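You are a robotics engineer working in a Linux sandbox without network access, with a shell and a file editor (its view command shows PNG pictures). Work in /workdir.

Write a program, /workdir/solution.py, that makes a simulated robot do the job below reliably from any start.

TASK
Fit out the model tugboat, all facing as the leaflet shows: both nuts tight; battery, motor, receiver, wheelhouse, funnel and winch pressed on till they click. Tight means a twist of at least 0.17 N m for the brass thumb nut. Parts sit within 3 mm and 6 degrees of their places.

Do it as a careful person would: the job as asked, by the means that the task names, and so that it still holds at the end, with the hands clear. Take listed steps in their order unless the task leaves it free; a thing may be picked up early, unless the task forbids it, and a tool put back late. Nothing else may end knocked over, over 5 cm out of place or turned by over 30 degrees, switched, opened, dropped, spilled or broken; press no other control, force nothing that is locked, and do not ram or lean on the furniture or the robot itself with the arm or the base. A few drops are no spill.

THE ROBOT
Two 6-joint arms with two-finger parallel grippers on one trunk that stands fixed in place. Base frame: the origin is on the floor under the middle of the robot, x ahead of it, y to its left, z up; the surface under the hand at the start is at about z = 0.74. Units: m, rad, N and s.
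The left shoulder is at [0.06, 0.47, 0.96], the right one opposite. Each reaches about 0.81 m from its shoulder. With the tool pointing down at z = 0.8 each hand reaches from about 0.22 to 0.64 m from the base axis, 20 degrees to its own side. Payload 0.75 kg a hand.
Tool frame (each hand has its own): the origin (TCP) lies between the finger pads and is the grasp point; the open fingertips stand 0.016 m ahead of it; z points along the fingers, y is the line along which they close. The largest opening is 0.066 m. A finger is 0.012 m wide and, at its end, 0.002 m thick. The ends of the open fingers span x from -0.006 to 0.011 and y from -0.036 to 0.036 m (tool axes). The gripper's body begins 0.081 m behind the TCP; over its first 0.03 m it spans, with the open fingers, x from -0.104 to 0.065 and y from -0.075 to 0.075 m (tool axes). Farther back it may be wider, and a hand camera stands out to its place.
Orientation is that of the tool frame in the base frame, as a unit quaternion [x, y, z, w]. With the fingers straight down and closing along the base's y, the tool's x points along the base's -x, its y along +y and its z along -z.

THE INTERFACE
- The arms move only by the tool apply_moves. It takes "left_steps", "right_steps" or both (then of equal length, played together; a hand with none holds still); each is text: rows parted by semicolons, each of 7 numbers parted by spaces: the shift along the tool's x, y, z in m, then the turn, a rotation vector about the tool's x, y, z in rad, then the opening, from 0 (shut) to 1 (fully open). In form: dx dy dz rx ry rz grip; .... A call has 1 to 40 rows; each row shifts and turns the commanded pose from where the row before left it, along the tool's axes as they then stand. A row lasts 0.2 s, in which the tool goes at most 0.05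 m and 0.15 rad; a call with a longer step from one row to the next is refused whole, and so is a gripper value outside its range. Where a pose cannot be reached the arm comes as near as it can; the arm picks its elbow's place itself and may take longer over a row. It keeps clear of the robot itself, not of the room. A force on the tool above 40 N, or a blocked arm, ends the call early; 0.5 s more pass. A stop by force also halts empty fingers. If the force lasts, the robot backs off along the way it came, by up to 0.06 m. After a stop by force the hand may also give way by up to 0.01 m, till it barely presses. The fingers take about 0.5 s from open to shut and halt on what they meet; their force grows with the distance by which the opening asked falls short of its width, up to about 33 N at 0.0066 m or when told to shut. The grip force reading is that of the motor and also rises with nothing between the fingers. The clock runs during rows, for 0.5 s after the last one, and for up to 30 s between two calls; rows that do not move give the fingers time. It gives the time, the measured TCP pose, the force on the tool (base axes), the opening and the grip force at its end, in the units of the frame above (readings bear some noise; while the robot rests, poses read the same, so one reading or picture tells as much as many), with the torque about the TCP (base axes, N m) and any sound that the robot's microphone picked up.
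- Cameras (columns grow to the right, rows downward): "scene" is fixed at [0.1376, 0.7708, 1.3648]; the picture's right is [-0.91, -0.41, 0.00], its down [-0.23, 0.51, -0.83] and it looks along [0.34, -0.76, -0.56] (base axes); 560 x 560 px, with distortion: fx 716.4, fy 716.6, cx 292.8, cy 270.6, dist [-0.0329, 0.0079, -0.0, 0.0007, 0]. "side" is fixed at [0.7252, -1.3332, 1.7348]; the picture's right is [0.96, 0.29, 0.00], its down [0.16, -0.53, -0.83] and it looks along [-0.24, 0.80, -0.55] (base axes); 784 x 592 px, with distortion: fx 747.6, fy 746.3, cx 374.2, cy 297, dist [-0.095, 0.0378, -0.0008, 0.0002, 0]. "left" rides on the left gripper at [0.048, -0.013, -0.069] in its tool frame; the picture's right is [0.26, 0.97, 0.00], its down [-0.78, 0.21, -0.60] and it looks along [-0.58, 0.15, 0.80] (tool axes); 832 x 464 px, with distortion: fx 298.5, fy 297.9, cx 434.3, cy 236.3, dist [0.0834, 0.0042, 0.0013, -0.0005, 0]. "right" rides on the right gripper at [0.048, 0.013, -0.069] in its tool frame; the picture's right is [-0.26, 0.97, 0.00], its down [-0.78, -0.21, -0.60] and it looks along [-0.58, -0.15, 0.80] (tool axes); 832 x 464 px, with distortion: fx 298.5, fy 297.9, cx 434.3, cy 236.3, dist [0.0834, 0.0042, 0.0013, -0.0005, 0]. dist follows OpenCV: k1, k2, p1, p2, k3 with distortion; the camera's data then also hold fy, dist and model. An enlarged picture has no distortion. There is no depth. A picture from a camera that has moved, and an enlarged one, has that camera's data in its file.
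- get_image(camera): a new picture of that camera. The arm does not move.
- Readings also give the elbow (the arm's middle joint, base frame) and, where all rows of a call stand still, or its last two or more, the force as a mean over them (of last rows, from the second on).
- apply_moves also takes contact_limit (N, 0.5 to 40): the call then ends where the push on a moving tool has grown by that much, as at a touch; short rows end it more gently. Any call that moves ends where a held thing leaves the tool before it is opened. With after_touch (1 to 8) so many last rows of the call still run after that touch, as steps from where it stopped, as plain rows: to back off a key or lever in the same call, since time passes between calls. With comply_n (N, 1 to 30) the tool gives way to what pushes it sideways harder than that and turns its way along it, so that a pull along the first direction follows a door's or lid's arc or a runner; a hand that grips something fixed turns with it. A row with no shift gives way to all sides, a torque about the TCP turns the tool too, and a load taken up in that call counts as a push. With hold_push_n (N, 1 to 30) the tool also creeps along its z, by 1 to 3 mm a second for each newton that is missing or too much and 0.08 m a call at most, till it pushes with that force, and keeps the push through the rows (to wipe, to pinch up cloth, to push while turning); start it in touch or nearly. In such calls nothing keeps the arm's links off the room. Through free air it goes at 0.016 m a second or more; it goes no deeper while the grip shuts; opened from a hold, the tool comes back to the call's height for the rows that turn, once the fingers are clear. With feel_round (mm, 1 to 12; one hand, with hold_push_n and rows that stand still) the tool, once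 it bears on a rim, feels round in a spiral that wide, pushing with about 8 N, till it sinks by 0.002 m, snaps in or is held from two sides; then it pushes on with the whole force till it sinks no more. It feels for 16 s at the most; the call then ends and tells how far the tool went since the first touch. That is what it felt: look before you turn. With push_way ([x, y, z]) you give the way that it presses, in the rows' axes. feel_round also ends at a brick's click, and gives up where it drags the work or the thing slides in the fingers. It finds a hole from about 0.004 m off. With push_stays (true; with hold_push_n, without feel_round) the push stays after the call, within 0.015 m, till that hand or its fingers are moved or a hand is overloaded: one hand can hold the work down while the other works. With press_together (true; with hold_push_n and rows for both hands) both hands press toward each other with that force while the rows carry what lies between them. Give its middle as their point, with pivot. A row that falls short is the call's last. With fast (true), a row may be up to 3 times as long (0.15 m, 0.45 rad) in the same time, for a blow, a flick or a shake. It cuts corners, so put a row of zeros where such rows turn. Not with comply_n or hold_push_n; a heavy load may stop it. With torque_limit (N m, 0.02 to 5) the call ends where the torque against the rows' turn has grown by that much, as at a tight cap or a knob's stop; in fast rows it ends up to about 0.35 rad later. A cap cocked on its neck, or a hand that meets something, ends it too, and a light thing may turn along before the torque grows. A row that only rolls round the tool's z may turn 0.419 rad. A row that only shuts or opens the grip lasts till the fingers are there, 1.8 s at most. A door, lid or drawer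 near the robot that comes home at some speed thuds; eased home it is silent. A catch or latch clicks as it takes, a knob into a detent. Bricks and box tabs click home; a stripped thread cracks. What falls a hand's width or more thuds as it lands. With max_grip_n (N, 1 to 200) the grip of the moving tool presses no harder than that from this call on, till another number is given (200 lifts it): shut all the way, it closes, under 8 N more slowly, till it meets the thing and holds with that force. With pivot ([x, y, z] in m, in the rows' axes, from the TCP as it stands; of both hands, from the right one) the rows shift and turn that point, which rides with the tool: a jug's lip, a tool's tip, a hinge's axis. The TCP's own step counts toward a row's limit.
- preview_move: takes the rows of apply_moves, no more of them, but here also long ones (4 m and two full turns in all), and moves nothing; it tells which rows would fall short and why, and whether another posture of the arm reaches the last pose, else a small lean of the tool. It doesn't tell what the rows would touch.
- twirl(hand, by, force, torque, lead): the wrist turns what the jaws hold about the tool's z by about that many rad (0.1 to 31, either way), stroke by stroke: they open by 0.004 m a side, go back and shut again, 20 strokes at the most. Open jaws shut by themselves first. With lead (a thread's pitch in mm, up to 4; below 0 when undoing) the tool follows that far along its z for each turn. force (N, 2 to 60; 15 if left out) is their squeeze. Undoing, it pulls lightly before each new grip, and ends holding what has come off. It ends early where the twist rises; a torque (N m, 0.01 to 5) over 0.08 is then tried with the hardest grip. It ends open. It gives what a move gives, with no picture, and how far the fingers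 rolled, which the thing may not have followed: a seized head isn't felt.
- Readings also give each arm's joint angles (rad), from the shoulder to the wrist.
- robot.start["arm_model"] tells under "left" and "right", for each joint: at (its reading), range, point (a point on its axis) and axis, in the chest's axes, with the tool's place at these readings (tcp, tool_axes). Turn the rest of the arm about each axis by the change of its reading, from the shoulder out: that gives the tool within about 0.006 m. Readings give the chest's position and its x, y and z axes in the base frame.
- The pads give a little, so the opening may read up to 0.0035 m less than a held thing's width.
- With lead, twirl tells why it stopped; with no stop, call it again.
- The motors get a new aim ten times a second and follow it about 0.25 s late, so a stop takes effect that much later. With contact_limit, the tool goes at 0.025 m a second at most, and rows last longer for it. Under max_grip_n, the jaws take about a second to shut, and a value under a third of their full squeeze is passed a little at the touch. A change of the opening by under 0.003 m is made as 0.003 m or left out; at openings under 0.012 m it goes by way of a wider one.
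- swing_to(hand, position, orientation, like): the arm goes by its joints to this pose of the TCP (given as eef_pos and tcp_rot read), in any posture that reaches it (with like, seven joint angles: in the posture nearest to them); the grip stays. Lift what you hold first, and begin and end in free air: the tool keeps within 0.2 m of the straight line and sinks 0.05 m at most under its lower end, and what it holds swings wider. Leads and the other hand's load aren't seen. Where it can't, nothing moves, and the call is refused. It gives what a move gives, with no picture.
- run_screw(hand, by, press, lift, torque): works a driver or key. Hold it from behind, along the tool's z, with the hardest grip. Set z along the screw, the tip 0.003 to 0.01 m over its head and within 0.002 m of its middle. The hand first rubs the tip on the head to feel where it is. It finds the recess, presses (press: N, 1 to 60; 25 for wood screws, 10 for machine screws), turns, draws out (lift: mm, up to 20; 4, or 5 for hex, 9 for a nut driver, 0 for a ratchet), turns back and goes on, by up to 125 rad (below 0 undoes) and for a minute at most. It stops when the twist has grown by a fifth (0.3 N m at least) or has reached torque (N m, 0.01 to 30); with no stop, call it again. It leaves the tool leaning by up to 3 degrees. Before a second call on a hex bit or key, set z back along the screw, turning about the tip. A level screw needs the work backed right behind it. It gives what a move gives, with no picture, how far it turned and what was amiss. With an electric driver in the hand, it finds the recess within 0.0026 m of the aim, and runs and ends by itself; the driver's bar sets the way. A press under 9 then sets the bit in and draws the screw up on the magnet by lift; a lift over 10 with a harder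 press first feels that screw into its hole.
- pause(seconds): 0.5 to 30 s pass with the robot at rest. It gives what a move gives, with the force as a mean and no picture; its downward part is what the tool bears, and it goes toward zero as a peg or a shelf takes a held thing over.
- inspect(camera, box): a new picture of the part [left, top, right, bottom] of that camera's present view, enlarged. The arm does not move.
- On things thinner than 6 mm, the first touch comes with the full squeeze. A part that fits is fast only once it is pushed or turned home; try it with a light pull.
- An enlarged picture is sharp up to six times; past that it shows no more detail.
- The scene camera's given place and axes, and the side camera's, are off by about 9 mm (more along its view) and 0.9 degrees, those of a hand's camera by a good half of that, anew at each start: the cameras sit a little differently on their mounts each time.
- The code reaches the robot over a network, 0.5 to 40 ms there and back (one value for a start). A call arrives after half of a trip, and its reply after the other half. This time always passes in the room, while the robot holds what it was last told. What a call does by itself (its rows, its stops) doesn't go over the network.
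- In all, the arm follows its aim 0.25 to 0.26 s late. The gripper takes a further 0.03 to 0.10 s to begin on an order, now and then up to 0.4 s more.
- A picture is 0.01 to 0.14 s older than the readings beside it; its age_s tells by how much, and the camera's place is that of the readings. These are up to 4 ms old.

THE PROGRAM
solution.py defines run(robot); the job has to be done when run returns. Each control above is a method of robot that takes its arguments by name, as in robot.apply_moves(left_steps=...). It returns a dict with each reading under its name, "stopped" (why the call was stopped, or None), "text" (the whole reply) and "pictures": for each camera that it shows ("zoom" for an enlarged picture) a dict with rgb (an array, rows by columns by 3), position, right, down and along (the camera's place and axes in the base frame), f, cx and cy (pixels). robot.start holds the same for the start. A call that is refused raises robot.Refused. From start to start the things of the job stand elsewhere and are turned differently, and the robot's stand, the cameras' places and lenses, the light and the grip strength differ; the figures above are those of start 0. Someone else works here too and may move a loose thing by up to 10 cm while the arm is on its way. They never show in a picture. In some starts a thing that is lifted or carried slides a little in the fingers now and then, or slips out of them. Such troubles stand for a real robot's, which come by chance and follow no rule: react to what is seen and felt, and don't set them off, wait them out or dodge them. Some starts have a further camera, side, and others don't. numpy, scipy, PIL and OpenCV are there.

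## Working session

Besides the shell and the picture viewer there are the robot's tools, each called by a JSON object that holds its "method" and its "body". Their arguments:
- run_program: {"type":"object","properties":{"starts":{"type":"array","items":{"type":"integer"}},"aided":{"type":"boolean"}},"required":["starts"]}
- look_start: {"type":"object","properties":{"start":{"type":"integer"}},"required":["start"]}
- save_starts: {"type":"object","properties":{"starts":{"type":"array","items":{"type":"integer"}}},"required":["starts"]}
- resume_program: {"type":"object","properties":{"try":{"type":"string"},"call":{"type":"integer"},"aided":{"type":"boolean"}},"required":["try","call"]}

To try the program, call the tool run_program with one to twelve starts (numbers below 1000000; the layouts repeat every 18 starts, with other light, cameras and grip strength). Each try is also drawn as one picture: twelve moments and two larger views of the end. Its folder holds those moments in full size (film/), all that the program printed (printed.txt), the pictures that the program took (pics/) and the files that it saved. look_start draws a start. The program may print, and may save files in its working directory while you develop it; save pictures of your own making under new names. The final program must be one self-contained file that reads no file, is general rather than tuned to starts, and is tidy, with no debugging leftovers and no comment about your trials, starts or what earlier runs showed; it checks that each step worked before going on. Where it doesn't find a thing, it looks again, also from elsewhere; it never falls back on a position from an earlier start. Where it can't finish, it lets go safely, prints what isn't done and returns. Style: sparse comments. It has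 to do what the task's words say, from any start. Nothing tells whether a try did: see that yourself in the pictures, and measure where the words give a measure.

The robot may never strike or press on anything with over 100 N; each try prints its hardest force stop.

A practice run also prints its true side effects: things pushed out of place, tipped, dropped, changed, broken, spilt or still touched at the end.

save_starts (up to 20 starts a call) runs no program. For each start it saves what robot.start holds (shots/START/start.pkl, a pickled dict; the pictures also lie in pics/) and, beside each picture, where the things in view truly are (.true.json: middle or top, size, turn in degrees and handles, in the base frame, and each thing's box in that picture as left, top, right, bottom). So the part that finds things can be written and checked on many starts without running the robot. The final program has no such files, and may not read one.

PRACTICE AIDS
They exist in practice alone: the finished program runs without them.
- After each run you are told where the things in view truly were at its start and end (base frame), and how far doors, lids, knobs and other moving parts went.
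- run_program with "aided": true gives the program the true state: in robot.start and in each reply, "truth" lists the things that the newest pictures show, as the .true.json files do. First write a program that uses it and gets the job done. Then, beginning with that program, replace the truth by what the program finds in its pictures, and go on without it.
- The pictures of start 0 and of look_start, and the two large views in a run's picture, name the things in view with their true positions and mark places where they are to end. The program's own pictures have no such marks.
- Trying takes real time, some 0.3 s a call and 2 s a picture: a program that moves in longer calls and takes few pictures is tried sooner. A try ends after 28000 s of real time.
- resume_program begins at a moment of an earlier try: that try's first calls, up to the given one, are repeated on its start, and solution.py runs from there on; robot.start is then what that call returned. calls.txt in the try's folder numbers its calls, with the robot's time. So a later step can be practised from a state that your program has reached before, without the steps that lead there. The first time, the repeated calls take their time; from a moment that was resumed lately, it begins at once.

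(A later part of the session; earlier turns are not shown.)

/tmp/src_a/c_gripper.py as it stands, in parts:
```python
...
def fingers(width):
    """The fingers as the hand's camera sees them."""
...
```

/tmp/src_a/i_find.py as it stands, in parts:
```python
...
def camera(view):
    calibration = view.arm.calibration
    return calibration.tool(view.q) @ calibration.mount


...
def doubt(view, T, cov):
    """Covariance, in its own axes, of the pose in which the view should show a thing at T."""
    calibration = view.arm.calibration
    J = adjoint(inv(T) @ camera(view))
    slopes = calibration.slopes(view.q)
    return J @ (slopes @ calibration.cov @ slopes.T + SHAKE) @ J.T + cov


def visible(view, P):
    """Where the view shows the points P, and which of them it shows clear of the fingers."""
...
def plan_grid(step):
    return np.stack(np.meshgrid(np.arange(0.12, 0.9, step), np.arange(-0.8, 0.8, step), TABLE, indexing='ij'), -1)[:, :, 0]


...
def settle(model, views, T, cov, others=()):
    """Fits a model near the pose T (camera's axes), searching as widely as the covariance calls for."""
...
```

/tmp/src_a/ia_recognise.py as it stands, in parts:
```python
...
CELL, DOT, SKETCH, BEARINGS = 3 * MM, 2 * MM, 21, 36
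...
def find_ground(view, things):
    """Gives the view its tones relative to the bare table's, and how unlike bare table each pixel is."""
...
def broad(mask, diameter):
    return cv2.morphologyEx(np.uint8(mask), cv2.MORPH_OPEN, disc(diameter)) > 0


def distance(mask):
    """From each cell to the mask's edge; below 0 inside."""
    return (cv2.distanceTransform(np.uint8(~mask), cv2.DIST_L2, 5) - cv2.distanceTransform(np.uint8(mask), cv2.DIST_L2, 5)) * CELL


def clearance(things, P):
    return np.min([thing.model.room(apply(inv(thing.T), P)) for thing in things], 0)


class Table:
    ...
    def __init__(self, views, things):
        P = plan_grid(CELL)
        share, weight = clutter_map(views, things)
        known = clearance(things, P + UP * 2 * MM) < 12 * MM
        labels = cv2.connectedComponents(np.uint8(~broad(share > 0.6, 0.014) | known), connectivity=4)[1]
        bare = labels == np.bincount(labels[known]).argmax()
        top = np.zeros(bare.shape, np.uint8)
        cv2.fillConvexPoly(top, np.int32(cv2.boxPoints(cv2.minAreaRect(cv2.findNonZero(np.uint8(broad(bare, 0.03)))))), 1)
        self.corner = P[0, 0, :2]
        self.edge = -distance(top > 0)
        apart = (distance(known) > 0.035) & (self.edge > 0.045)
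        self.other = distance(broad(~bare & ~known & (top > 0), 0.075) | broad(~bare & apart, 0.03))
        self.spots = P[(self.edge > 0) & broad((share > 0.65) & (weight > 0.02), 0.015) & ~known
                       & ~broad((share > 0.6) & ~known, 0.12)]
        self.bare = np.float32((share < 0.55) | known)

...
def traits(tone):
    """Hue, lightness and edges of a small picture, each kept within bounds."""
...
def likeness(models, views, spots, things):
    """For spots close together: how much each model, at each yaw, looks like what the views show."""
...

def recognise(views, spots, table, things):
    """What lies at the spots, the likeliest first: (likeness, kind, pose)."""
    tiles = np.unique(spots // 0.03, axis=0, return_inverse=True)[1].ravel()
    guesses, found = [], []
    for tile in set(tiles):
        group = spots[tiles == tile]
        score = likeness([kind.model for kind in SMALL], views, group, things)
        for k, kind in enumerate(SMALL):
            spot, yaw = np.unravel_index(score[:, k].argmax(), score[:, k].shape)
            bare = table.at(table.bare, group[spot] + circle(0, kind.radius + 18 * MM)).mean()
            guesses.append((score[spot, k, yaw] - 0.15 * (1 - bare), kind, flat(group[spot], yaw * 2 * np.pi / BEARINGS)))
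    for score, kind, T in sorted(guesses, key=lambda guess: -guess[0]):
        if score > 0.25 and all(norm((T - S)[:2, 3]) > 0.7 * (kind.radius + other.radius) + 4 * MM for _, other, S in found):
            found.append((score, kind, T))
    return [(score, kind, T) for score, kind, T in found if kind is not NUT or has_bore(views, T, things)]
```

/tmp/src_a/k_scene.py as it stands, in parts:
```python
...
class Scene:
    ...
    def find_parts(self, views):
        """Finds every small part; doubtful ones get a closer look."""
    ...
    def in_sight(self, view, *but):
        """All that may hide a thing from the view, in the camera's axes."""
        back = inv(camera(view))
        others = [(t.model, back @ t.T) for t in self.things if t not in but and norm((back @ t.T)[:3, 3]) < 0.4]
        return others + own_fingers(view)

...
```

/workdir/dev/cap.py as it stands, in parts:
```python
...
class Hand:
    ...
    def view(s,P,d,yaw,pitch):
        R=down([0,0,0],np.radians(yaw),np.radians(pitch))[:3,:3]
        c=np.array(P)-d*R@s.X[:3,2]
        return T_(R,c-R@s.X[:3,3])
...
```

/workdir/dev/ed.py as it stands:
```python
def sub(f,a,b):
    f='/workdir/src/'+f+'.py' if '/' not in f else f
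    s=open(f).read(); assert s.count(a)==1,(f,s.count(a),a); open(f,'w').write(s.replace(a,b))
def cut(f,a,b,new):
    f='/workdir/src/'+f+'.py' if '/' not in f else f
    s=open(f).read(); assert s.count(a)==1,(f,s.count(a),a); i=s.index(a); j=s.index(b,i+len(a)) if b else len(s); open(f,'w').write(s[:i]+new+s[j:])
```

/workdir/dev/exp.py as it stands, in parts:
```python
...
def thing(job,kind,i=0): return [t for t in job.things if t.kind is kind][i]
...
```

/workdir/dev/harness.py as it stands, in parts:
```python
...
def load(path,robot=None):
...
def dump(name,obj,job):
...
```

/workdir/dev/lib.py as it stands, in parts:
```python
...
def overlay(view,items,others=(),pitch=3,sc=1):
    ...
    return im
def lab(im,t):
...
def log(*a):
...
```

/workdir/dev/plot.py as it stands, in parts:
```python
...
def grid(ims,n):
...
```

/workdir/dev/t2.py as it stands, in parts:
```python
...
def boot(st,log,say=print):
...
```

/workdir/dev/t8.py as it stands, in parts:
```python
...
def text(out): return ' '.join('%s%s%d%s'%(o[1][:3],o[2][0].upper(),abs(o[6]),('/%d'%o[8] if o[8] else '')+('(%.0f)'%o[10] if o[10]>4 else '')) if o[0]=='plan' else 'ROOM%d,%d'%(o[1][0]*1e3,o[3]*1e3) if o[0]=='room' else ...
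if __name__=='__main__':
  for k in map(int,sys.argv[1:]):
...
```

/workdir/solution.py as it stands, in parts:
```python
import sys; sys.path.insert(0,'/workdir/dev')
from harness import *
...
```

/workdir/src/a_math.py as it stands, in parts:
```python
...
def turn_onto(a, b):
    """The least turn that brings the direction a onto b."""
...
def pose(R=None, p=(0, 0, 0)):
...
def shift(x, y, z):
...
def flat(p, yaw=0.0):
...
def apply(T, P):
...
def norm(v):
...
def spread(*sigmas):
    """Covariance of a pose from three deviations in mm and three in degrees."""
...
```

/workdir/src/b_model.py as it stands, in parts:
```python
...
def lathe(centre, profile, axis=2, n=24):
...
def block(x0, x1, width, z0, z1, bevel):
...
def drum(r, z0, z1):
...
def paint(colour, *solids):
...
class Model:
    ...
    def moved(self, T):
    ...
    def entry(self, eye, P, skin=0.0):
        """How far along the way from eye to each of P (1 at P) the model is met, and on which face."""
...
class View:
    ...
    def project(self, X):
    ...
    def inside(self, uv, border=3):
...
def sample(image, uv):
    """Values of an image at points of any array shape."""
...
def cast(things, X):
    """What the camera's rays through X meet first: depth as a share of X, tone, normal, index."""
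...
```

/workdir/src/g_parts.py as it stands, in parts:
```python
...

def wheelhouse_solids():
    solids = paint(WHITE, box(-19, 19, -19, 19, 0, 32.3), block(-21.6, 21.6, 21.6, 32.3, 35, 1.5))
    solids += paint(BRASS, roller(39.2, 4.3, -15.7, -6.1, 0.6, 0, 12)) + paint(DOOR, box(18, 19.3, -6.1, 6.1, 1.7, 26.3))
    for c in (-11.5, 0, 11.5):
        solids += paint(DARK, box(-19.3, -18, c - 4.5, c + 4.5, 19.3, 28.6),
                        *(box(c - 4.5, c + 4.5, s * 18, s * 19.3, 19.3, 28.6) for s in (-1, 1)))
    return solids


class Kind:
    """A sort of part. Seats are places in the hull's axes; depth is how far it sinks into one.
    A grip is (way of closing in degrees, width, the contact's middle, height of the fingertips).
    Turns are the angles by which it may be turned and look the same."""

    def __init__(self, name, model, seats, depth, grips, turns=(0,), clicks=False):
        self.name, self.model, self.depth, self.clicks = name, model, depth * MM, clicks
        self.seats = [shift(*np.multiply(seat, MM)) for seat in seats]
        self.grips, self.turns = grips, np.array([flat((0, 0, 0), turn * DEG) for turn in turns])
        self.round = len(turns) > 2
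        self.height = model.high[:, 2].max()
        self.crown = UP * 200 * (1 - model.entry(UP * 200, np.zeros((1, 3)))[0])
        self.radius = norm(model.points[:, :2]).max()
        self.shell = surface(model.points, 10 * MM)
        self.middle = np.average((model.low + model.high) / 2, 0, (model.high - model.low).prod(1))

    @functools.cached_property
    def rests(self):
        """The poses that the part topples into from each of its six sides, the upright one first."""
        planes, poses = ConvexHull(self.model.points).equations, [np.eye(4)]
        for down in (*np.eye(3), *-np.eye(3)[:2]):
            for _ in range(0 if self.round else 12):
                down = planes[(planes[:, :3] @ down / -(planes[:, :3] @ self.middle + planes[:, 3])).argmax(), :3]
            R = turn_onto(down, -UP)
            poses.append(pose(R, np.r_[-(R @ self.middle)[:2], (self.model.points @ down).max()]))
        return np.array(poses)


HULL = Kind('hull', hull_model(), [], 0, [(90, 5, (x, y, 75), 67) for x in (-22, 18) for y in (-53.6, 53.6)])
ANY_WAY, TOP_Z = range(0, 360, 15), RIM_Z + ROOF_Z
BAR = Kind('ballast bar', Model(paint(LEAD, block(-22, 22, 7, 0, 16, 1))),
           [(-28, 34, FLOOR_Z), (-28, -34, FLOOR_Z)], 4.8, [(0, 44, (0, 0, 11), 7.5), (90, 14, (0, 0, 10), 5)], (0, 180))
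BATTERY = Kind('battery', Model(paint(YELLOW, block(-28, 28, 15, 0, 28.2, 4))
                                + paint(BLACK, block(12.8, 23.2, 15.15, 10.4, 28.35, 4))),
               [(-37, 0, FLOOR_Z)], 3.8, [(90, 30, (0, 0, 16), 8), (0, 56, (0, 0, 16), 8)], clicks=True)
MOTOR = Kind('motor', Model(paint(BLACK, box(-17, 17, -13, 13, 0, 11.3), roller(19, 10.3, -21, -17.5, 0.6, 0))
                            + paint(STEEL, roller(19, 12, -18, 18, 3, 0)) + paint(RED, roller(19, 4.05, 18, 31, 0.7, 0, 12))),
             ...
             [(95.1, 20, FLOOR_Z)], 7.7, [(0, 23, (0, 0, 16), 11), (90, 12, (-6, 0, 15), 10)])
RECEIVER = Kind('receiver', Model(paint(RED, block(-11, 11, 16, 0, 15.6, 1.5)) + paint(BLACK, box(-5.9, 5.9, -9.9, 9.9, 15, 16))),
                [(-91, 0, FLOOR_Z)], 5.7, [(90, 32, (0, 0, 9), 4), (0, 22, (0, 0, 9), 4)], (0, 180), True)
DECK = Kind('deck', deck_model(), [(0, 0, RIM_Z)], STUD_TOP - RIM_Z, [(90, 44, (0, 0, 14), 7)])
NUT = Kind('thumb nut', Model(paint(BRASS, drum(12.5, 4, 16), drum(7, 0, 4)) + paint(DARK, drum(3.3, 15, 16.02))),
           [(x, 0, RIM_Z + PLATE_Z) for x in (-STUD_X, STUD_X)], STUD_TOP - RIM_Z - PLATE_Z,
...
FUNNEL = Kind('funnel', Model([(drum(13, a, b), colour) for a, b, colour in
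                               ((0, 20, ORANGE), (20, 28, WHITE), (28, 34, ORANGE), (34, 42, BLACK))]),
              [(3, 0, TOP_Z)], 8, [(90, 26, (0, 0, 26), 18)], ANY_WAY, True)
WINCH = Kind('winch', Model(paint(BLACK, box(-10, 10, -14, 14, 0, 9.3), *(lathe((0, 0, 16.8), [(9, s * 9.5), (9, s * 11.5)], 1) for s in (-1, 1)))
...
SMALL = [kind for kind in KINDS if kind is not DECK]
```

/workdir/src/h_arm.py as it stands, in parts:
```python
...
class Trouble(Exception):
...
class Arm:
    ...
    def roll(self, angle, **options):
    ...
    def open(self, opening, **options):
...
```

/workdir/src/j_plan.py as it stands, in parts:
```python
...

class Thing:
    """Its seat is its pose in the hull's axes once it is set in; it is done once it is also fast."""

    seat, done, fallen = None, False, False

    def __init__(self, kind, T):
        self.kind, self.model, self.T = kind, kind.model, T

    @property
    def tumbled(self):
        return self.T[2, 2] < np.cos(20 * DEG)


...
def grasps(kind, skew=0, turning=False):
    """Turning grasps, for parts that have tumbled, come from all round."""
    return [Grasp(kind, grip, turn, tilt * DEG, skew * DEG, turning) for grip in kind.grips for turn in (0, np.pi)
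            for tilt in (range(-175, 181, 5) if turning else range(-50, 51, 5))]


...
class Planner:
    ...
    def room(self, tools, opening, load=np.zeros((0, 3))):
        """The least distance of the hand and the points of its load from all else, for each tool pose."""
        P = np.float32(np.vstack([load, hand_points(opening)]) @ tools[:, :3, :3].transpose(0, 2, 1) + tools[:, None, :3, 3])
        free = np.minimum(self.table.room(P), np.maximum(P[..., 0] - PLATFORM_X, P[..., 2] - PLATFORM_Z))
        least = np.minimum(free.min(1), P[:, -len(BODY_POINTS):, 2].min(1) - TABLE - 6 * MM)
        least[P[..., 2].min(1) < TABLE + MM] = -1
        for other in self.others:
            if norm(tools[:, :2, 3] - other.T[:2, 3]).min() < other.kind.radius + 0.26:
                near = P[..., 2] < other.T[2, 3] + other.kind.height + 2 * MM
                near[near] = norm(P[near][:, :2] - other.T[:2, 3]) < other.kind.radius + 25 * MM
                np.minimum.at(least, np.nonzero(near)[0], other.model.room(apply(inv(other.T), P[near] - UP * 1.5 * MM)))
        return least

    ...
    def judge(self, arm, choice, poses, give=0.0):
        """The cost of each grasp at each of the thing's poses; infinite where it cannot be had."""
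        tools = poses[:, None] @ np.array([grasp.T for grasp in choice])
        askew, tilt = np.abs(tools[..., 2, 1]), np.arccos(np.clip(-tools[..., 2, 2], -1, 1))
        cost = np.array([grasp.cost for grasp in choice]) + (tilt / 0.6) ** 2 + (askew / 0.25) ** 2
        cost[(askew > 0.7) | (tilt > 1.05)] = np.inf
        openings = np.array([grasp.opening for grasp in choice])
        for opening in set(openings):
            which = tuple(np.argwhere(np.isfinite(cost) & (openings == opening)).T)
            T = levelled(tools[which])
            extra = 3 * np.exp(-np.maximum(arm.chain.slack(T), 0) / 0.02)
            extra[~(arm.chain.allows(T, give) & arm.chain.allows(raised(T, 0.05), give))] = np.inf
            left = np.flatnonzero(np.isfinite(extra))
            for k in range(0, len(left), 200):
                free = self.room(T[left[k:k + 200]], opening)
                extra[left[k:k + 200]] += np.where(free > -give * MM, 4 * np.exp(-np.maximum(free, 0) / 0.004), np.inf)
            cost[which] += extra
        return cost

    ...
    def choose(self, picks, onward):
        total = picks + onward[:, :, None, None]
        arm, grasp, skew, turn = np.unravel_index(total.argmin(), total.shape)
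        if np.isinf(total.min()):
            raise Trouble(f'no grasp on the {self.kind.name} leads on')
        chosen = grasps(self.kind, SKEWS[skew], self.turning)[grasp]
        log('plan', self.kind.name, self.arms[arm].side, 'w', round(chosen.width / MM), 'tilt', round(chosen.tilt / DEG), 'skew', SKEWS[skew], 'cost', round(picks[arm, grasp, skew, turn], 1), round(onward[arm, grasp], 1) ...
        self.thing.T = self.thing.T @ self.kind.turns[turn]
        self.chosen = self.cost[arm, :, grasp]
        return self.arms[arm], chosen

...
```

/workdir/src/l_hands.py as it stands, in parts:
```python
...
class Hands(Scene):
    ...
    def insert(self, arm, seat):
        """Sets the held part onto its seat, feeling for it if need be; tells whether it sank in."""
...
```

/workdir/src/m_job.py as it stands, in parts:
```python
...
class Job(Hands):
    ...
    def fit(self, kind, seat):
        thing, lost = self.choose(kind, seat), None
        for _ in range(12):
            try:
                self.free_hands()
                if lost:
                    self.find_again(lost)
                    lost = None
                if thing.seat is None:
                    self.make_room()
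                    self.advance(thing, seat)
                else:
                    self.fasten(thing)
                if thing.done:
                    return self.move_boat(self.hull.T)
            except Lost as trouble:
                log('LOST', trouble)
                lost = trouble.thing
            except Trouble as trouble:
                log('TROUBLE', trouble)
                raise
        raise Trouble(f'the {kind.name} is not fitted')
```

```bash
cd /workdir; cat dev/d6.py; cat > /tmp/e.py <<'E'
import sys; sys.path.insert(0,'/workdir/dev')
from ed import *
f='src/ia_recognise.py'
sub(f,"""        self.other = distance(broad(~bare & ~known & (top > 0), 0.075) | broad(~bare & apart, 0.03))
""","""        loose = clearance([thing for thing in things if thing.kind in SMALL] + things[:1], P + UP * 2 * MM) < 0.024
        self.other = distance(broad(~bare & ~known & ~loose & (top > 0), 0.075) | broad(~bare & apart, 0.03))
""")
f='src/j_plan.py'
sub(f,"""    seat, done, fallen = None, False, False
""","""    seat, done, fallen, give = None, False, False, 0.0
""")
sub(f,"""class Thing:
    \"\"\"Its seat is its pose in the hull's axes once it is set in; it is done once it is also fast.\"\"\"
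""","""class Stuck(Trouble):
    pass


class Thing:
    \"\"\"Its seat is its pose in the hull's axes once it is set in; it is done once it is also fast.
    Give tells how much of the usual margins may be spent on getting at it.\"\"\"
""")
sub(f,"range(-175, 181, 5) if turning else range(-50, 51, 5))]","range(-175, 181, 5) if turning else (*range(-45, 46, 5), -42.5, 42.5, -47.5, 47.5))]")
sub(f,"np.minimum(self.table.room(P), np.maximum","np.minimum(self.table.room(P) + 0.015 * self.thing.give, np.maximum")
sub(f,"""        tools = poses[:, None] @ np.array([grasp.T for grasp in choice])
""","""        tools, give = poses[:, None] @ np.array([grasp.T for grasp in choice]), max(give, self.thing.give)
""")
sub(f,"raise Trouble(f'no grasp on the","raise Stuck(f'no grasp on the")
f='src/m_job.py'
sub(f,"""            except Trouble as trouble:
                log('TROUBLE', trouble)
""","""            except Stuck:
                log('STUCK')
                if thing.give > 2:
                    raise
                thing.give += 1.5
            except Trouble as trouble:
                log('TROUBLE', trouble)
""")
E
python3 /tmp/e.py
cat > dev/d9.py <<'E'
from harness import *
# redo found pickles from boots, draw the maps
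for k in map(int,sys.argv[1:]):
    f=sorted(glob.glob(f'runs/01[89]_start{k}/boot.pkl'))[-1]; job=load(f); job.__class__=Job; views=job.views; job.hull.seat=np.eye(4)
    job.look_behind_hull=lambda v:0; job.doubtful=lambda *a:[]; job.things=[job.hull,job.deck]
    job.find_parts(views); del job.look_behind_hull,job.doubtful; job.views=None
    class R: n=0
    job.robot=R(); 
    for a in job.arms: a.robot=job.robot
    dump(f'v/found{k}',job,job)
    P=plan_grid(CELL); im=np.zeros((*P.shape[:2],3),np.uint8)+200; im[job.table.edge<0]=0; im[job.table.other<0]=(0,0,255); im[clearance(job.things,P+UP*.002)<0]=(0,120,0)
    cv2.imwrite(f'v/m{k}.png',im[::-1,::-1])
E
(python3 dev/d9.py 0 1 2 3 4 5 6 7 8 > /tmp/a.txt 2>&1 & python3 dev/d9.py 9 10 11 13 14 15 16 17 > /tmp/b.txt 2>&1; wait); cat /tmp/a.txt /tmp/b.txt | cut -c1-200; python3 m.py 4 0.75 $(for k in 0 1 2 3 4 5 6 7 8 9 10 11 13 14 15 16 17; do echo v/m$k.png; done)
```

```text
from harness import *
import lib
for d in sys.argv[1:]:
    k=int(d.split('start')[1]); job=load(f'runs/{d}/boot.pkl'); t0=time.time(); job.views=job.views[:20]; job.__class__=Hands
    job.look_behind_hull=lambda v:0; job.doubtful=lambda *a:[]; print(k,end=' '); job.find_parts(job.views)
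    del job.look_behind_hull,job.doubtful
    L=truth_things(k); bad=[]
    for t in L:
        if t.kind in SMALL:
            e=[min(norm(gap(t.T@r,u.T)/[.012,.012,1,1,1,.25]) for r in t.kind.turns) for u in job.things if u.kind is t.kind]
            if min(e+[9])>1: bad.append((t.kind.name,round(min(e+[9]),1)))
    print('   bad',bad,round(time.time()-t0),flush=True)
    job.views=None; job.robot=Proxy.__new__(Proxy); job.robot.n=0
    for a in job.arms: a.robot=None
    lib.LOGF[0]=open('/dev/null','w'); save(job,f'v/found{k}'); lib.LOGF[0]=None
found rec75 thu75 bat70 win66 fun62 mot59 ser53 whe50 thu50 bal47 bal47 bat35 fun33 bat31 bat29 bal28 rec28
found thu81 bat76 rec73 win68 thu65 ser65 fun52 bal50 whe49 mot47 bal43 win39 bat36 rec32 bat31 rec31 bat27 bal27 rec27
found thu76 thu75 rec70 bat69 win67 ser65 fun65 mot53 whe52 bal51 bat38 bal38 bat34 bal33 bal29 bal27 bal27 bal27 rec26
found thu75 rec74 bat69 bal66 whe58 win57 thu56 fun56 ser50 bal47 mot44 bat31 bal31 rec28 bal26 bal26 thu25
found bat65 thu65 rec64 thu60 fun59 win58 ser58 bal55 bal48 mot43 whe42 bat33 bal30 bat29 rec28 bat26 bal25
found rec75 thu68 bat67 ser58 thu56 win54 mot53 bal52 whe50 fun46 bal42 bal31 bat29 rec28 rec26
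found rec76 thu71 bat70 win70 ser66 fun64 thu58 whe51 bal51 bal50 mot45 bat35 bat34 bal32 rec32 bal28 bat28 bal27
found thu75 thu74 rec74 bat72 win64 whe55 fun54 ser53 bal51 mot48 bal47 bal32 bat29 rec28 bal26 bat25 rec25
found rec72 fun68 thu67 bat66 thu58 whe58 win56 bal55 ser49 mot48 bal47 bat33 rec33 bat30 bal30 bal29
found bat76 thu75 thu73 rec68 ser60 fun60 win56 bal53 bal48 mot48 whe46 bat37 bat36 rec34 bal34 bat30 bal26
found thu76 bat70 rec66 thu58 mot57 ser54 bal54 win53 fun50 whe50 bal43 bat35 bat32 bat31 bal31
found rec77 bat71 win64 fun63 thu63 thu61 ser60 bal54 bal52 mot52 whe51 bat35 bal31 bat25
found thu68 thu64 bat64 fun63 win63 rec62 ser59 whe53 bal50 mot44 bal39 rec32 bat30 bal25 bat25 rec25
found rec74 bat70 thu69 win66 bal62 fun61 ser59 bal57 mot51 thu50 whe45 bal31 rec29 bal27 rec26
found rec75 bat72 thu64 fun63 win63 thu59 ser58 bal52 whe50 mot49 bal45 bat34 bal33 rec29 bal28
found thu70 bat67 rec66 win65 fun61 ser60 thu54 bal48 bal37 whe36 mot36 rec36 rec29 rec27 rec26
found rec75 thu73 bat68 thu67 ser64 win63 fun59 whe52 mot48 bal45 bal45 bat34 rec31 bal27 bal27 rec27 bal25
```

View /workdir/v/a.png

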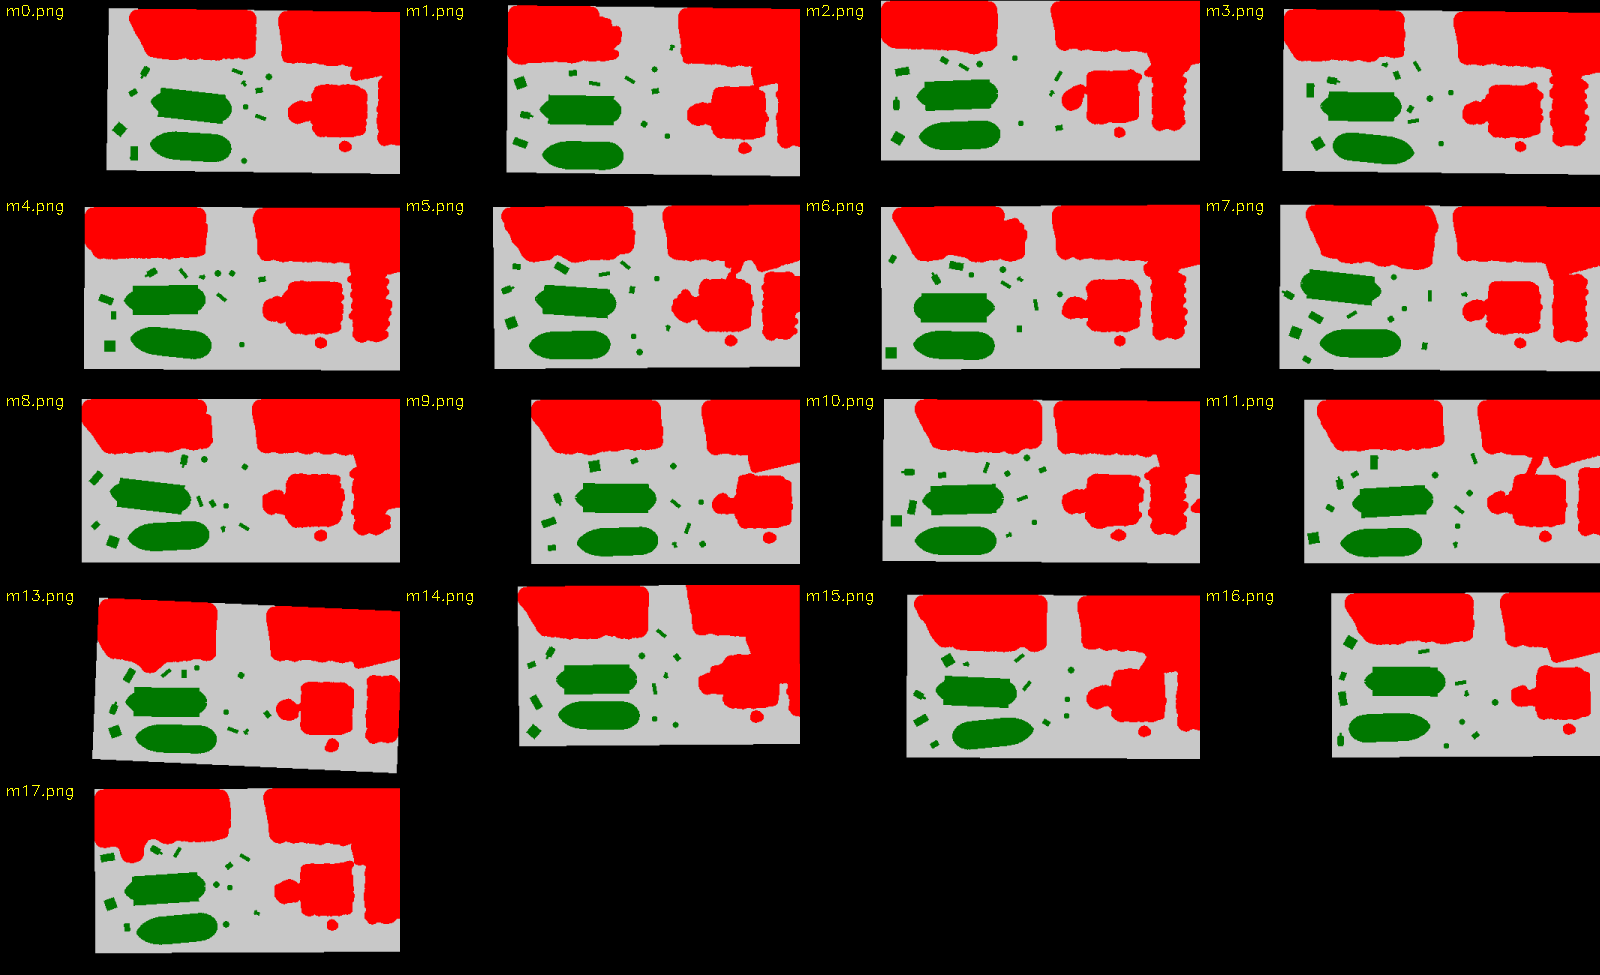

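```bash
cd /workdir; (python3 dev/t8.py 2 17 > /tmp/a.txt 2>&1 & python3 dev/t8.py 4 14 > /tmp/b.txt 2>&1; wait); cat /tmp/a.txt /tmp/b.txt
```

```text
2 92 decL0 > ROOM-88,12 hulL0 balL20 balR10 > balL5 batL5 motL0 serR0 > serL5 recL20 decL0 ROOM-56,47 decL0 thuR48(5) > thuL0 thuR10 wheL0 funL40 > funL0 winR5 > winL0
17 127 decL0 > ROOM-80,16 hulL0 balL30 > balL5 balR15 > balL5 batL40/10 > batL0 motL30/-30(10) > motL0 serR5 > serL5 recL10/10(4) decL0 thuR10 > thuL0 thuR5 wheL0 funL15 winR15 > winL0
4 118 decL0 > ROOM-100,22 hulL0 balL20 balR10 > balL10 batL0 motL10 serL40/-10 > serL5 recL0 decL0 thuR20 > thuL0 thuR5 wheL0 funR30 > funL0 winR5 > winL0
14 52 decL10 > ROOM-92,-16 hulL15 balR40 > balL5 balR42 > balL5 batL5 motL20 > motL10 serR5 recL5 decL10 ROOM-56,16 decL15 thuR15 > thuL25 > thuL0 thuR0 wheL0 funR15 winR5
```

```bash
cd /workdir; cat > dev/d10.py <<'E'
from harness import *
ims=[]
for f in sorted(glob.glob('runs/035_start*/drop*.pkl')):
    job,t,V,tr=load(f)
    if not tr: print(f,'none'); continue
    x=min(tr,key=lambda x:norm(np.subtract(x['centre'][:2],t.T[:2,3]))); print(f[9:],t.kind.name,x['centre'],x['tilt'],x['yaw'],x['size'],np.round(t.T[:3,3],3))
    for v in V[:2]:
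        uv=visible(v,np.array([x['centre']]))[0][0]
        im=cv2.getRectSubPix(v.rgb[:,:,::-1].copy(),(80,80),tuple(map(float,uv))); ims.append(lab(cv2.resize(im,(200,200),interpolation=cv2.INTER_CUBIC),f[15:].replace('drop','')[:-4]+' %d'%x['tilt']))
cv2.imwrite('v/a.png',grid(ims,8))
E
python3 dev/d10.py
```

```text
start10/drop0.pkl motor [0.638, 0.33, 0.752] 97 -176.0 [0.049, 0.026, 0.031] [0.556 0.379 0.827]
start16/drop0.pkl thumb nut [0.258, -0.128, 0.748] 180 42.0 [0.025, 0.025, 0.016] [ 0.273 -0.203  0.858]
start5/drop0.pkl winch [0.489, -0.179, 0.75] 97 -134.0 [0.02, 0.028, 0.026] [ 0.512 -0.147  0.78 ]
start5/drop1.pkl thumb nut [0.256, -0.11, 0.748] 0 -18.0 [0.025, 0.025, 0.016] [ 0.336 -0.131  0.74 ]
start5/drop2.pkl ballast bar [0.409, -0.147, 0.748] 0 80.0 [0.044, 0.014, 0.016] [ 0.412 -0.14   0.777]
start5/drop3.pkl motor [0.434, 0.34, 0.752] 97 -95.0 [0.049, 0.026, 0.031] [0.508 0.342 0.812]
start5/drop5.pkl servo [0.501, 0.015, 0.791] 134 -7.0 [0.023, 0.02, 0.029] [0.472 0.018 0.839]
start5/drop6.pkl thumb nut [0.558, -0.214, 0.748] 180 116.0 [0.025, 0.025, 0.016] [ 0.559 -0.254  0.799]
start7/drop0.pkl servo [0.504, -0.308, 0.748] 81 57.0 [0.023, 0.02, 0.029] [ 0.502 -0.222  0.853]
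start7/drop10.pkl funnel [0.395, 0.1, 0.753] 90 86.0 [0.026, 0.026, 0.042] [0.414 0.091 0.782]
start7/drop2.pkl winch [0.247, -0.119, 0.753] 0 -98.0 [0.02, 0.028, 0.026] [ 0.297 -0.098  0.74 ]
start7/drop3.pkl ballast bar [0.539, -0.107, 0.747] 90 -118.0 [0.044, 0.014, 0.016] [ 0.506 -0.105  0.806]
start7/drop4.pkl ballast bar [0.461, 0.224, 0.747] 90 70.0 [0.044, 0.014, 0.016] [0.419 0.254 0.809]
start7/drop5.pkl motor [0.564, 0.343, 0.792] 90 -165.0 [0.049, 0.026, 0.031] [0.538 0.323 0.841]
start7/drop6.pkl wheelhouse [0.406, 0.447, 0.761] 86 27.0 [0.043, 0.043, 0.043] [0.332 0.41  0.837]
start7/drop7.pkl thumb nut [0.437, -0.095, 0.751] 48 57.0 [0.025, 0.025, 0.016] [ 0.428 -0.071  0.858]
start7/drop8.pkl battery [0.449, 0.377, 0.754] 180 110.0 [0.056, 0.03, 0.029] [0.415 0.406 0.815]
start7/drop9.pkl receiver [0.563, 0.29, 0.794] 90 164.0 [0.022, 0.032, 0.016] [0.528 0.258 0.842]
```

View /workdir/v/a.png

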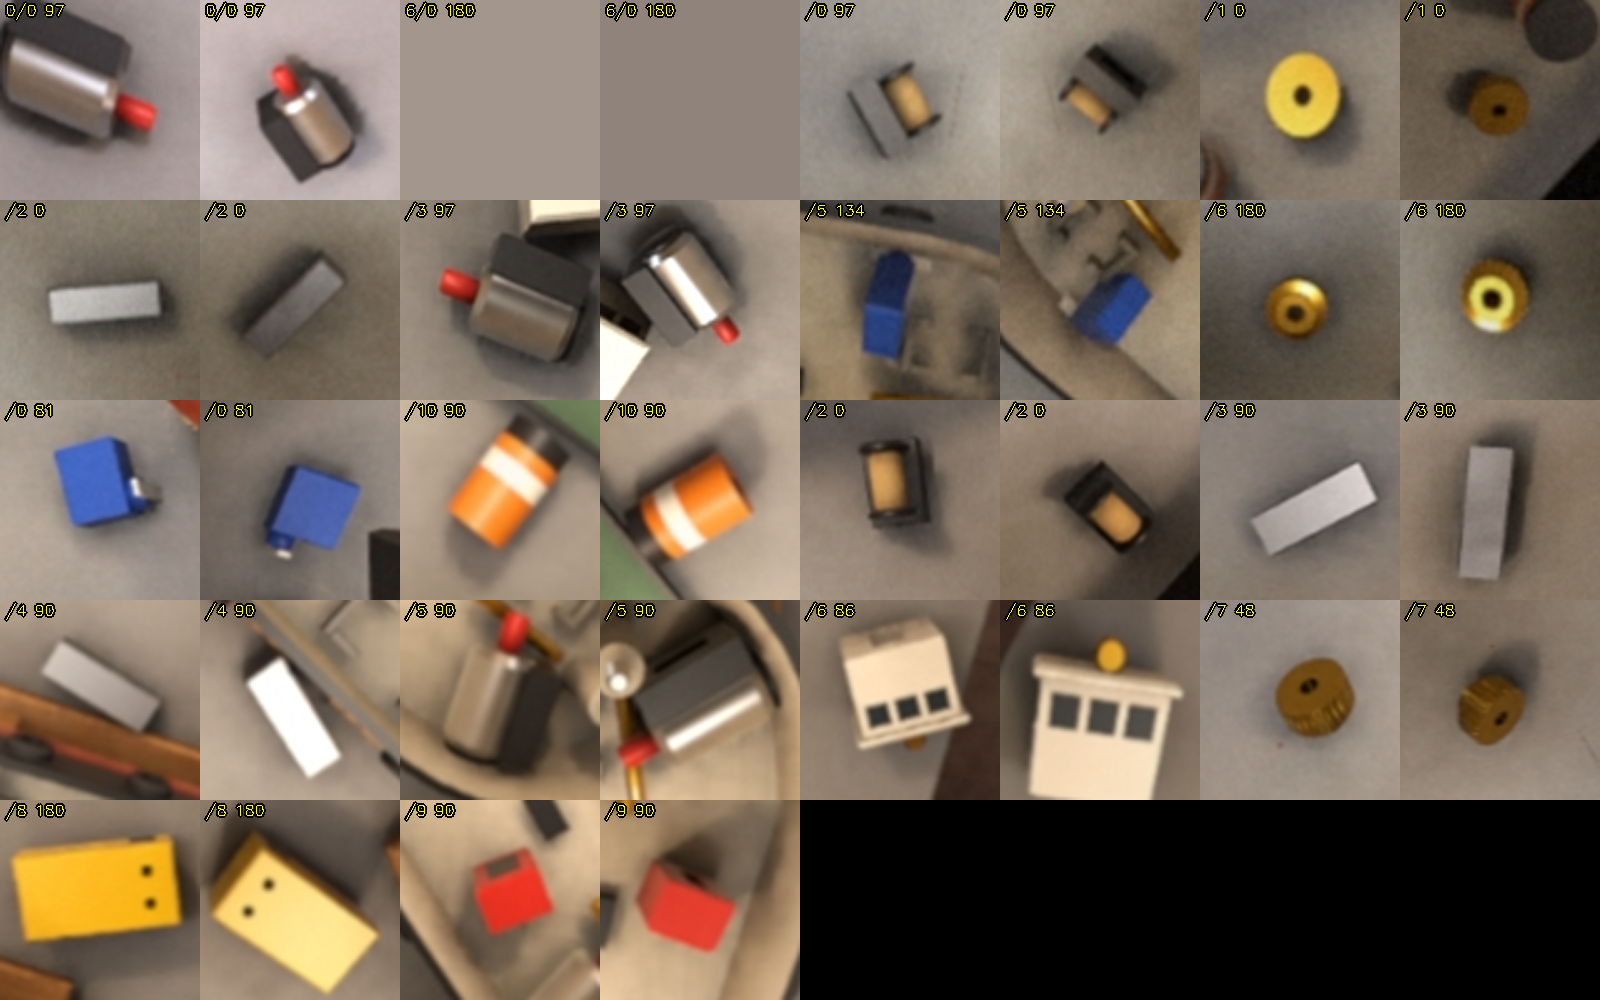

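```bash
cd /workdir; cat > /tmp/e.py <<'E'
import sys; sys.path.insert(0,'/workdir/dev')
from ed import *
f='src/g_parts.py'
cut(f,"    @functools.cached_property\n    def rests","HULL = Kind",'''    @functools.cached_property
    def rests(self):
        """The poses that the part can topple into, the upright one first."""
        planes, downs = ConvexHull(self.model.points).equations, [-UP]
        for down in (*np.eye(3), *-np.eye(3)[:2], np.array([0.7, 0, -0.7])):
            for _ in range(12):
                down = planes[(planes[:, :3] @ down / -(planes[:, :3] @ self.middle + planes[:, 3])).argmax(), :3]
            if self.round:
                down = np.array([norm(down[:2]), 0, down[2]])
            if (self.turns[:, :3, :3] @ down @ np.transpose(downs)).max() < 0.97:
                downs.append(down)
        poses = [pose(turn_onto(down, -UP), UP * (self.model.points @ down).max()) for down in downs[1:]]
        return np.array([np.eye(4)] + [shift(*-apply(T, self.middle)[:2], 0) @ T for T in poses])

    @functools.cached_property
    def resting(self):
        return [self.model] + [self.model.moved(T) for T in self.rests[1:]]


''')
sub(f,"""def wheelhouse_solids():
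    solids = paint(WHITE, box(-19, 19, -19, 19, 0, 32.3), block(-21.6, 21.6, 21.6, 32.3, 35, 1.5))
""","""def socket(length, width):
    return box(-length, length, -width, width, -0.02, 1)


def wheelhouse_solids():
    solids = paint(WHITE, box(-19, 19, -19, 19, 0, 32.3), block(-21.6, 21.6, 21.6, 32.3, 35, 1.5))
    solids += paint(FRAME, socket(9.8, 6.7))
""")
sub(f,"""+ paint(BLACK, block(12.8, 23.2, 15.15, 10.4, 28.35, 4))),""","""+ paint(BLACK, block(12.8, 23.2, 15.15, 10.4, 28.35, 4), *(peg(18, y, 2.2, -0.02, 1, n=12) for y in (-6, 6)))),""")
sub(f,"paint(BLACK, box(-5.9, 5.9, -9.9, 9.9, 15, 16))),","paint(BLACK, box(-5.9, 5.9, -9.9, 9.9, 15, 16))\n                                  + paint(DOOR, socket(3.2, 9.2))),")
sub(f,"paint(BRASS, drum(12.5, 4, 16), drum(7, 0, 4)) + paint(DARK, drum(3.3, 15, 16.02))","paint(BRASS, lathe((0, 0, 0), [(7, 0), (12.5, 5.5), (12.5, 16)], n=32))\n                              + paint(DARK, drum(3.3, -0.02, 16.02))")
sub(f,"(28, 34, ORANGE), (34, 42, BLACK))]),","(28, 34, ORANGE), (34, 42, BLACK))]\n                              + paint(DOOR, drum(4.6, -0.02, 1))),")
f='src/ia_recognise.py'
sub(f,"""def recognise(views, spots, table, things):
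    \"\"\"What lies at the spots, the likeliest first: (likeness, kind, pose).\"\"\"
    tiles = np.unique(spots // 0.03, axis=0, return_inverse=True)[1].ravel()
    guesses, found = [], []
    for tile in set(tiles):
        group = spots[tiles == tile]
""","""def tiles(spots):
    labels = np.unique((spots - spots.min(0, initial=9)) // (0.039, 0.039, 0.012), axis=0, return_inverse=True)[1].ravel()
    return [spots[labels == label] for label in set(labels)]


def recognise(views, spots, table, things):
    \"\"\"What stands at the spots, the likeliest first: (likeness, kind, pose).\"\"\"
    guesses, found = [], []
    for group in tiles(spots):
""")
open(f,'a').write('''

def guess_poses(kind, rests, views, spots, things, count):
    """The likeliest distinct poses of a part that lies in one of its first so many rests at one of the spots."""
    guesses, kept = [], []
    for group in tiles(spots):
        score = likeness(kind.resting[:rests], views, group, things)
        best = score.max(0)
        for rest, yaw in np.argwhere((best >= np.roll(best, 1, 1)) & (best > np.roll(best, -1, 1)) & (best > 0.12)):
            guesses.append((best[rest, yaw], flat(group[score[:, rest, yaw].argmax()], yaw * 2 * np.pi / BEARINGS) @ kind.rests[rest]))
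    for _, T in sorted(guesses, key=lambda guess: -guess[0]):
        if len(kept) < count and all(kind.unlike(T, S) > 1 for S in kept):
            kept.append(T)
    return kept


def resemblance(view, kind, T, others):
    """How much the view differs from a scene of the others alone in the way that a part at T would make it.
    All poses are in the camera's axes."""
    middle = apply(T, kind.middle)
    across = np.linalg.svd(middle[None])[2][1:]
    ticks = np.linspace(-1, 1, 57) * (norm(kind.shell - kind.middle).max() + 7 * MM)
    X = middle + np.stack(np.meshgrid(ticks, ticks), -1) @ across
    uv, grey = view.project(X), np.log(np.add(TABLE_GREY, 24))
    (_, tone, _, index), (_, behind, _, _) = (cast(things, X.reshape(-1, 3)) for things in ([(kind.model, T), *others], others))
    index = index.reshape(X.shape[:2])
    window = (ticks[:, None] ** 2 + ticks ** 2 < ticks[0] ** 2) & view.inside(uv) & (index < len(others))
    bare = traits(behind.reshape(X.shape) - grey)
    tone = tone.reshape(X.shape) - grey + (index == 0)[..., None] * shading(kind.model, T, X, view)
    due = (traits(np.dstack([tone, 0.4 * (index == 0)])) - bare)[window]
    seen = (traits(sample(view.relative, uv)) - bare)[window]
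    return (due * seen).sum() / np.sqrt(((due ** 2).sum() + 3) * ((seen ** 2).sum() + 3))
''')
E
python3 /tmp/e.py; grep -n "unlike" src/*.py
```

```text
src/ia_recognise.py:30:    """Gives the view its tones relative to the bare table's, and how unlike bare table each pixel is."""
src/ia_recognise.py:206:        if len(kept) < count and all(kind.unlike(T, S) > 1 for S in kept):
```

```bash
cd /workdir; cat > /tmp/e.py <<'E'
import sys; sys.path.insert(0,'/workdir/dev')
from ed import *
f='src/ia_recognise.py'
cut(f,"def guess_poses",None,'''def guess_poses(kind, rests, views, spots, things, count):
    """The likeliest distinct ways for a part to lie at one of the spots, in one of its first so many rests:
    (rest, level pose) pairs."""
    guesses, kept = [], []
    for group in tiles(spots):
        score = likeness(kind.resting[:rests], views, group, things)
        best = score.max(0)
        for rest, yaw in np.argwhere((best >= np.roll(best, 1, 1)) & (best > np.roll(best, -1, 1)) & (best > 0.12)):
            guesses.append((best[rest, yaw], rest, flat(group[score[:, rest, yaw].argmax()], yaw * 2 * np.pi / BEARINGS)))
    for _, rest, T in sorted(guesses, key=lambda guess: -guess[0]):
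        if len(kept) < count and all(kind.unlike(T @ kind.rests[rest], S @ kind.rests[other]) > 1 for other, S in kept):
            kept.append((rest, T))
    return kept


def resemblance(view, model, T, size, others):
    """How far the view differs from one of the others alone in the way that a model at T would make it differ.
    Poses are in the camera's axes; the last of the others is the fingers."""
    middle = apply(T, (model.low.min(0) + model.high.max(0)) / 2)
    ticks = np.linspace(-size, size, 61)
    X = middle + np.stack(np.meshgrid(ticks, ticks), -1) @ np.linalg.svd(middle[None])[2][1:]
    (_, tone, _, index), (_, behind, _, _) = (cast(things, X.reshape(-1, 3)) for things in ([(model, T), *others], others))
    uv, index, grey = view.project(X), index.reshape(X.shape[:2]), np.log(np.add(TABLE_GREY, 24))
    window = (norm(X - middle) < size) & view.inside(uv) & (cv2.dilate(np.uint8(index == len(others)), np.ones((5, 5))) == 0)
    bare = traits(behind.reshape(X.shape) - grey)
    due = (traits(np.dstack([tone.reshape(X.shape) - grey, 0.3 * (index == 0)])) - bare)[window]
    seen = (traits(sample(view.relative, uv)) - bare)[window]
    return (due * seen).sum() / np.sqrt(((due ** 2).sum() + 3) * ((seen ** 2).sum() + 3))
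''')
f='src/g_parts.py'
sub(f,"""    @functools.cached_property
    def rests(self):
""","""    def unlike(self, A, B):
        \"\"\"Above 1 where two poses of the part are plainly not the same.\"\"\"
        D = inv(A) @ B @ self.turns
        turn = np.arccos(np.clip((np.trace(D, axis1=1, axis2=2).max() - 2) / 2, -1, 1))
        return max(norm(apply(A, self.middle) - apply(B, self.middle)) / (9 * MM), turn / (20 * DEG))

    @functools.cached_property
    def rests(self):
""")
E
python3 /tmp/e.py
cat > dev/d11.py <<'E'
from harness import *
import lib
def true_pose_err(kind,T,x):
    c=apply(T,(kind.model.low.min(0)+kind.model.high.max(0))/2); return np.round((c-x['centre'])*1e3).astype(int),round(np.arccos(T[2,2])/DEG),x['tilt']
if __name__=='__main__':
  for k in SMALL: print(k.name,[round(np.arccos(R[2,2])/DEG) for R in k.rests],np.round(k.middle*1e3,1))
  ims=[]
  for f in sorted(glob.glob('runs/035_start*/drop*.pkl')):
    if 'start16' in f: continue
    job,t,V,tr=load(f); kind=t.kind; t0=time.time()
    x=min(tr,key=lambda x:norm(np.subtract(x['centre'][:2],t.T[:2,3])))
    others=[o for o in job.things if o is not t]; V=V[:2]
    for v in V: find_ground(v,others)
    P=plan_grid(CELL).reshape(-1,3); P=P[norm(P[:,:2]-np.array(x['centre'][:2]))<.05]
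    top=np.min([o.model.entry(apply(inv(o.T),P.mean(0)+UP*50),apply(inv(o.T),P))[0] for o in others if o.kind not in SMALL],0); P[:,2]+=50*(1-np.minimum(top,1))
    G=guess_poses(kind,9,V,P,others,10); res=[]; t1=time.time()
    for rest,T in G:
        m=kind.resting[rest]; sc=[]
        for v in V:
            cov=LYING if T[2,3]<TABLE+.004 else spread(3,3,4,10,10,6)
            o=job.in_sight(v,t); fo=settle(m,[v],inv(camera(v))@T,doubt(v,T,cov),o)
            sc.append((fo.support,resemblance(v,m,fo.T,norm(kind.shell-kind.middle).max()+.007,o),fo))
        res.append((np.mean([s[0] for s in sc]),np.mean([s[1] for s in sc]),rest,sc))
    res.sort(key=lambda r:-(r[0]*.5+r[1])); r=res[0]
    print(f[15:-4],kind.name[:5],*true_pose_err(kind,camera(V[0])@r[3][0][2].T@kind.rests[r[2]],x),'|',' '.join('%d:%.2f,%.2f'%(r[2],r[0],r[1]) for r in res[:5]),'t %.1f %.1f'%(t1-t0,time.time()-t1),flush=True)
    for v,s in zip(V,r[3]):
        uv=visible(v,np.array([x['centre']]))[0][0]; im=overlay(v,[(kind.resting[r[2]],s[2].T)],job.in_sight(v,t),pitch=2,sc=2.5)
        ims.append(lab(cv2.getRectSubPix(im,(200,200),tuple(map(float,uv*2.5))),f[15:].replace('drop','')[:-4]))
  cv2.imwrite('v/a.png',grid(ims,8))
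E
python3 dev/d11.py
```

```text
ballast bar [0, 90, 90, 180] [0. 0. 8.]
battery [0, 90, 90, 180, 90, 90] [ 1.9  0.  14.7]
motor [0, 97, 173, 90, 97] [-0.2  0.  15. ]
servo [0, 90, 82, 153, 90, 82] [ 0.6  0.  12.4]
receiver [0, 90, 90, 180] [0.  0.  7.9]
thumb nut [0, 90, 180, 45] [0. 0. 8.]
wheelhouse [0, 86, 85, 162, 85, 85] [-0.1  0.  18.1]
funnel [0, 90, 180] [ 0.   0.  20.9]
winch [0, 98, 99, 172] [ 0.  0. 10.]
0/drop0 motor [ 7 -4  0] 97 97 | 4:0.65,0.62 1:0.57,0.41 1:0.43,0.45 0:0.42,0.44 2:0.40,0.42 t 1.8 0.9
/drop0 winch [ 0  3 -1] 98 97 | 1:0.65,0.58 0:0.45,0.47 1:0.42,0.32 1:0.38,0.33 3:0.45,0.29 t 1.1 0.8
/drop1 thumb [1 2 0] 0 0 | 0:0.70,0.81 2:0.50,0.78 3:0.46,0.73 3:0.46,0.73 3:0.48,0.72 t 1.3 0.7
/drop2 balla [1 3 0] 0 0 | 0:0.59,0.41 3:0.52,0.38 2:0.51,0.33 2:0.48,0.32 0:0.26,0.19 t 1.0 0.9
/drop3 motor [-1  4  0] 97 97 | 1:0.55,0.43 4:0.49,0.36 0:0.50,0.36 2:0.41,0.34 4:0.44,0.22 t 0.9 0.9
/drop5 servo [ 0  3 -1] 151 134 | 3:0.54,0.69 1:0.49,0.65 4:0.48,0.65 4:0.45,0.66 3:0.41,0.65 t 2.4 1.5
/drop6 thumb [1 4 0] 180 180 | 2:0.71,0.76 0:0.68,0.73 3:0.56,0.68 3:0.50,0.69 3:0.54,0.67 t 0.8 0.5
/drop0 servo [-6 -1  0] 82 81 | 2:0.78,0.84 5:0.57,0.76 5:0.43,0.75 2:0.42,0.74 2:0.40,0.73 t 0.7 0.9
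/drop10 funne [-7 -1  0] 90 90 | 1:0.72,0.71 1:0.27,0.53 2:0.35,0.46 1:0.28,0.42 1:0.21,0.44 t 0.9 1.2
/drop2 winch [-6 -2  0] 0 0 | 0:0.69,0.65 3:0.76,0.45 1:0.42,0.42 2:0.50,0.37 2:0.47,0.29 t 1.2 1.0
/drop3 balla [-7 -1  1] 180 90 | 3:0.69,0.51 2:0.60,0.45 0:0.48,0.50 2:0.59,0.44 3:0.41,0.30 t 1.0 0.9
/drop4 balla [-6 -1  0] 90 90 | 2:0.64,0.39 2:0.64,0.38 3:0.62,0.38 0:0.47,0.39 2:0.32,0.37 t 1.3 1.4
/drop5 motor [-2 -4 -1] 91 90 | 1:0.49,0.45 2:0.36,0.44 0:0.45,0.34 1:0.31,0.39 4:0.38,0.34 t 2.3 1.9
/drop6 wheel [-5 -1  0] 86 86 | 1:0.66,0.65 5:0.67,0.60 2:0.62,0.58 0:0.44,0.31 0:0.43,0.30 t 2.1 1.1
/drop7 thumb [-6  0  0] 45 48 | 3:0.75,0.85 0:0.65,0.80 3:0.59,0.80 3:0.57,0.79 3:0.58,0.78 t 1.1 1.0
/drop8 batte [-5 -1  0] 180 180 | 3:0.58,0.79 3:0.46,0.76 0:0.33,0.71 5:0.31,0.70 2:0.30,0.71 t 1.5 1.2
/drop9 recei [-6 -2  0] 91 90 | 2:0.64,0.71 2:0.58,0.69 1:0.40,0.60 1:0.40,0.59 2:0.31,0.59 t 1.3 1.5
```

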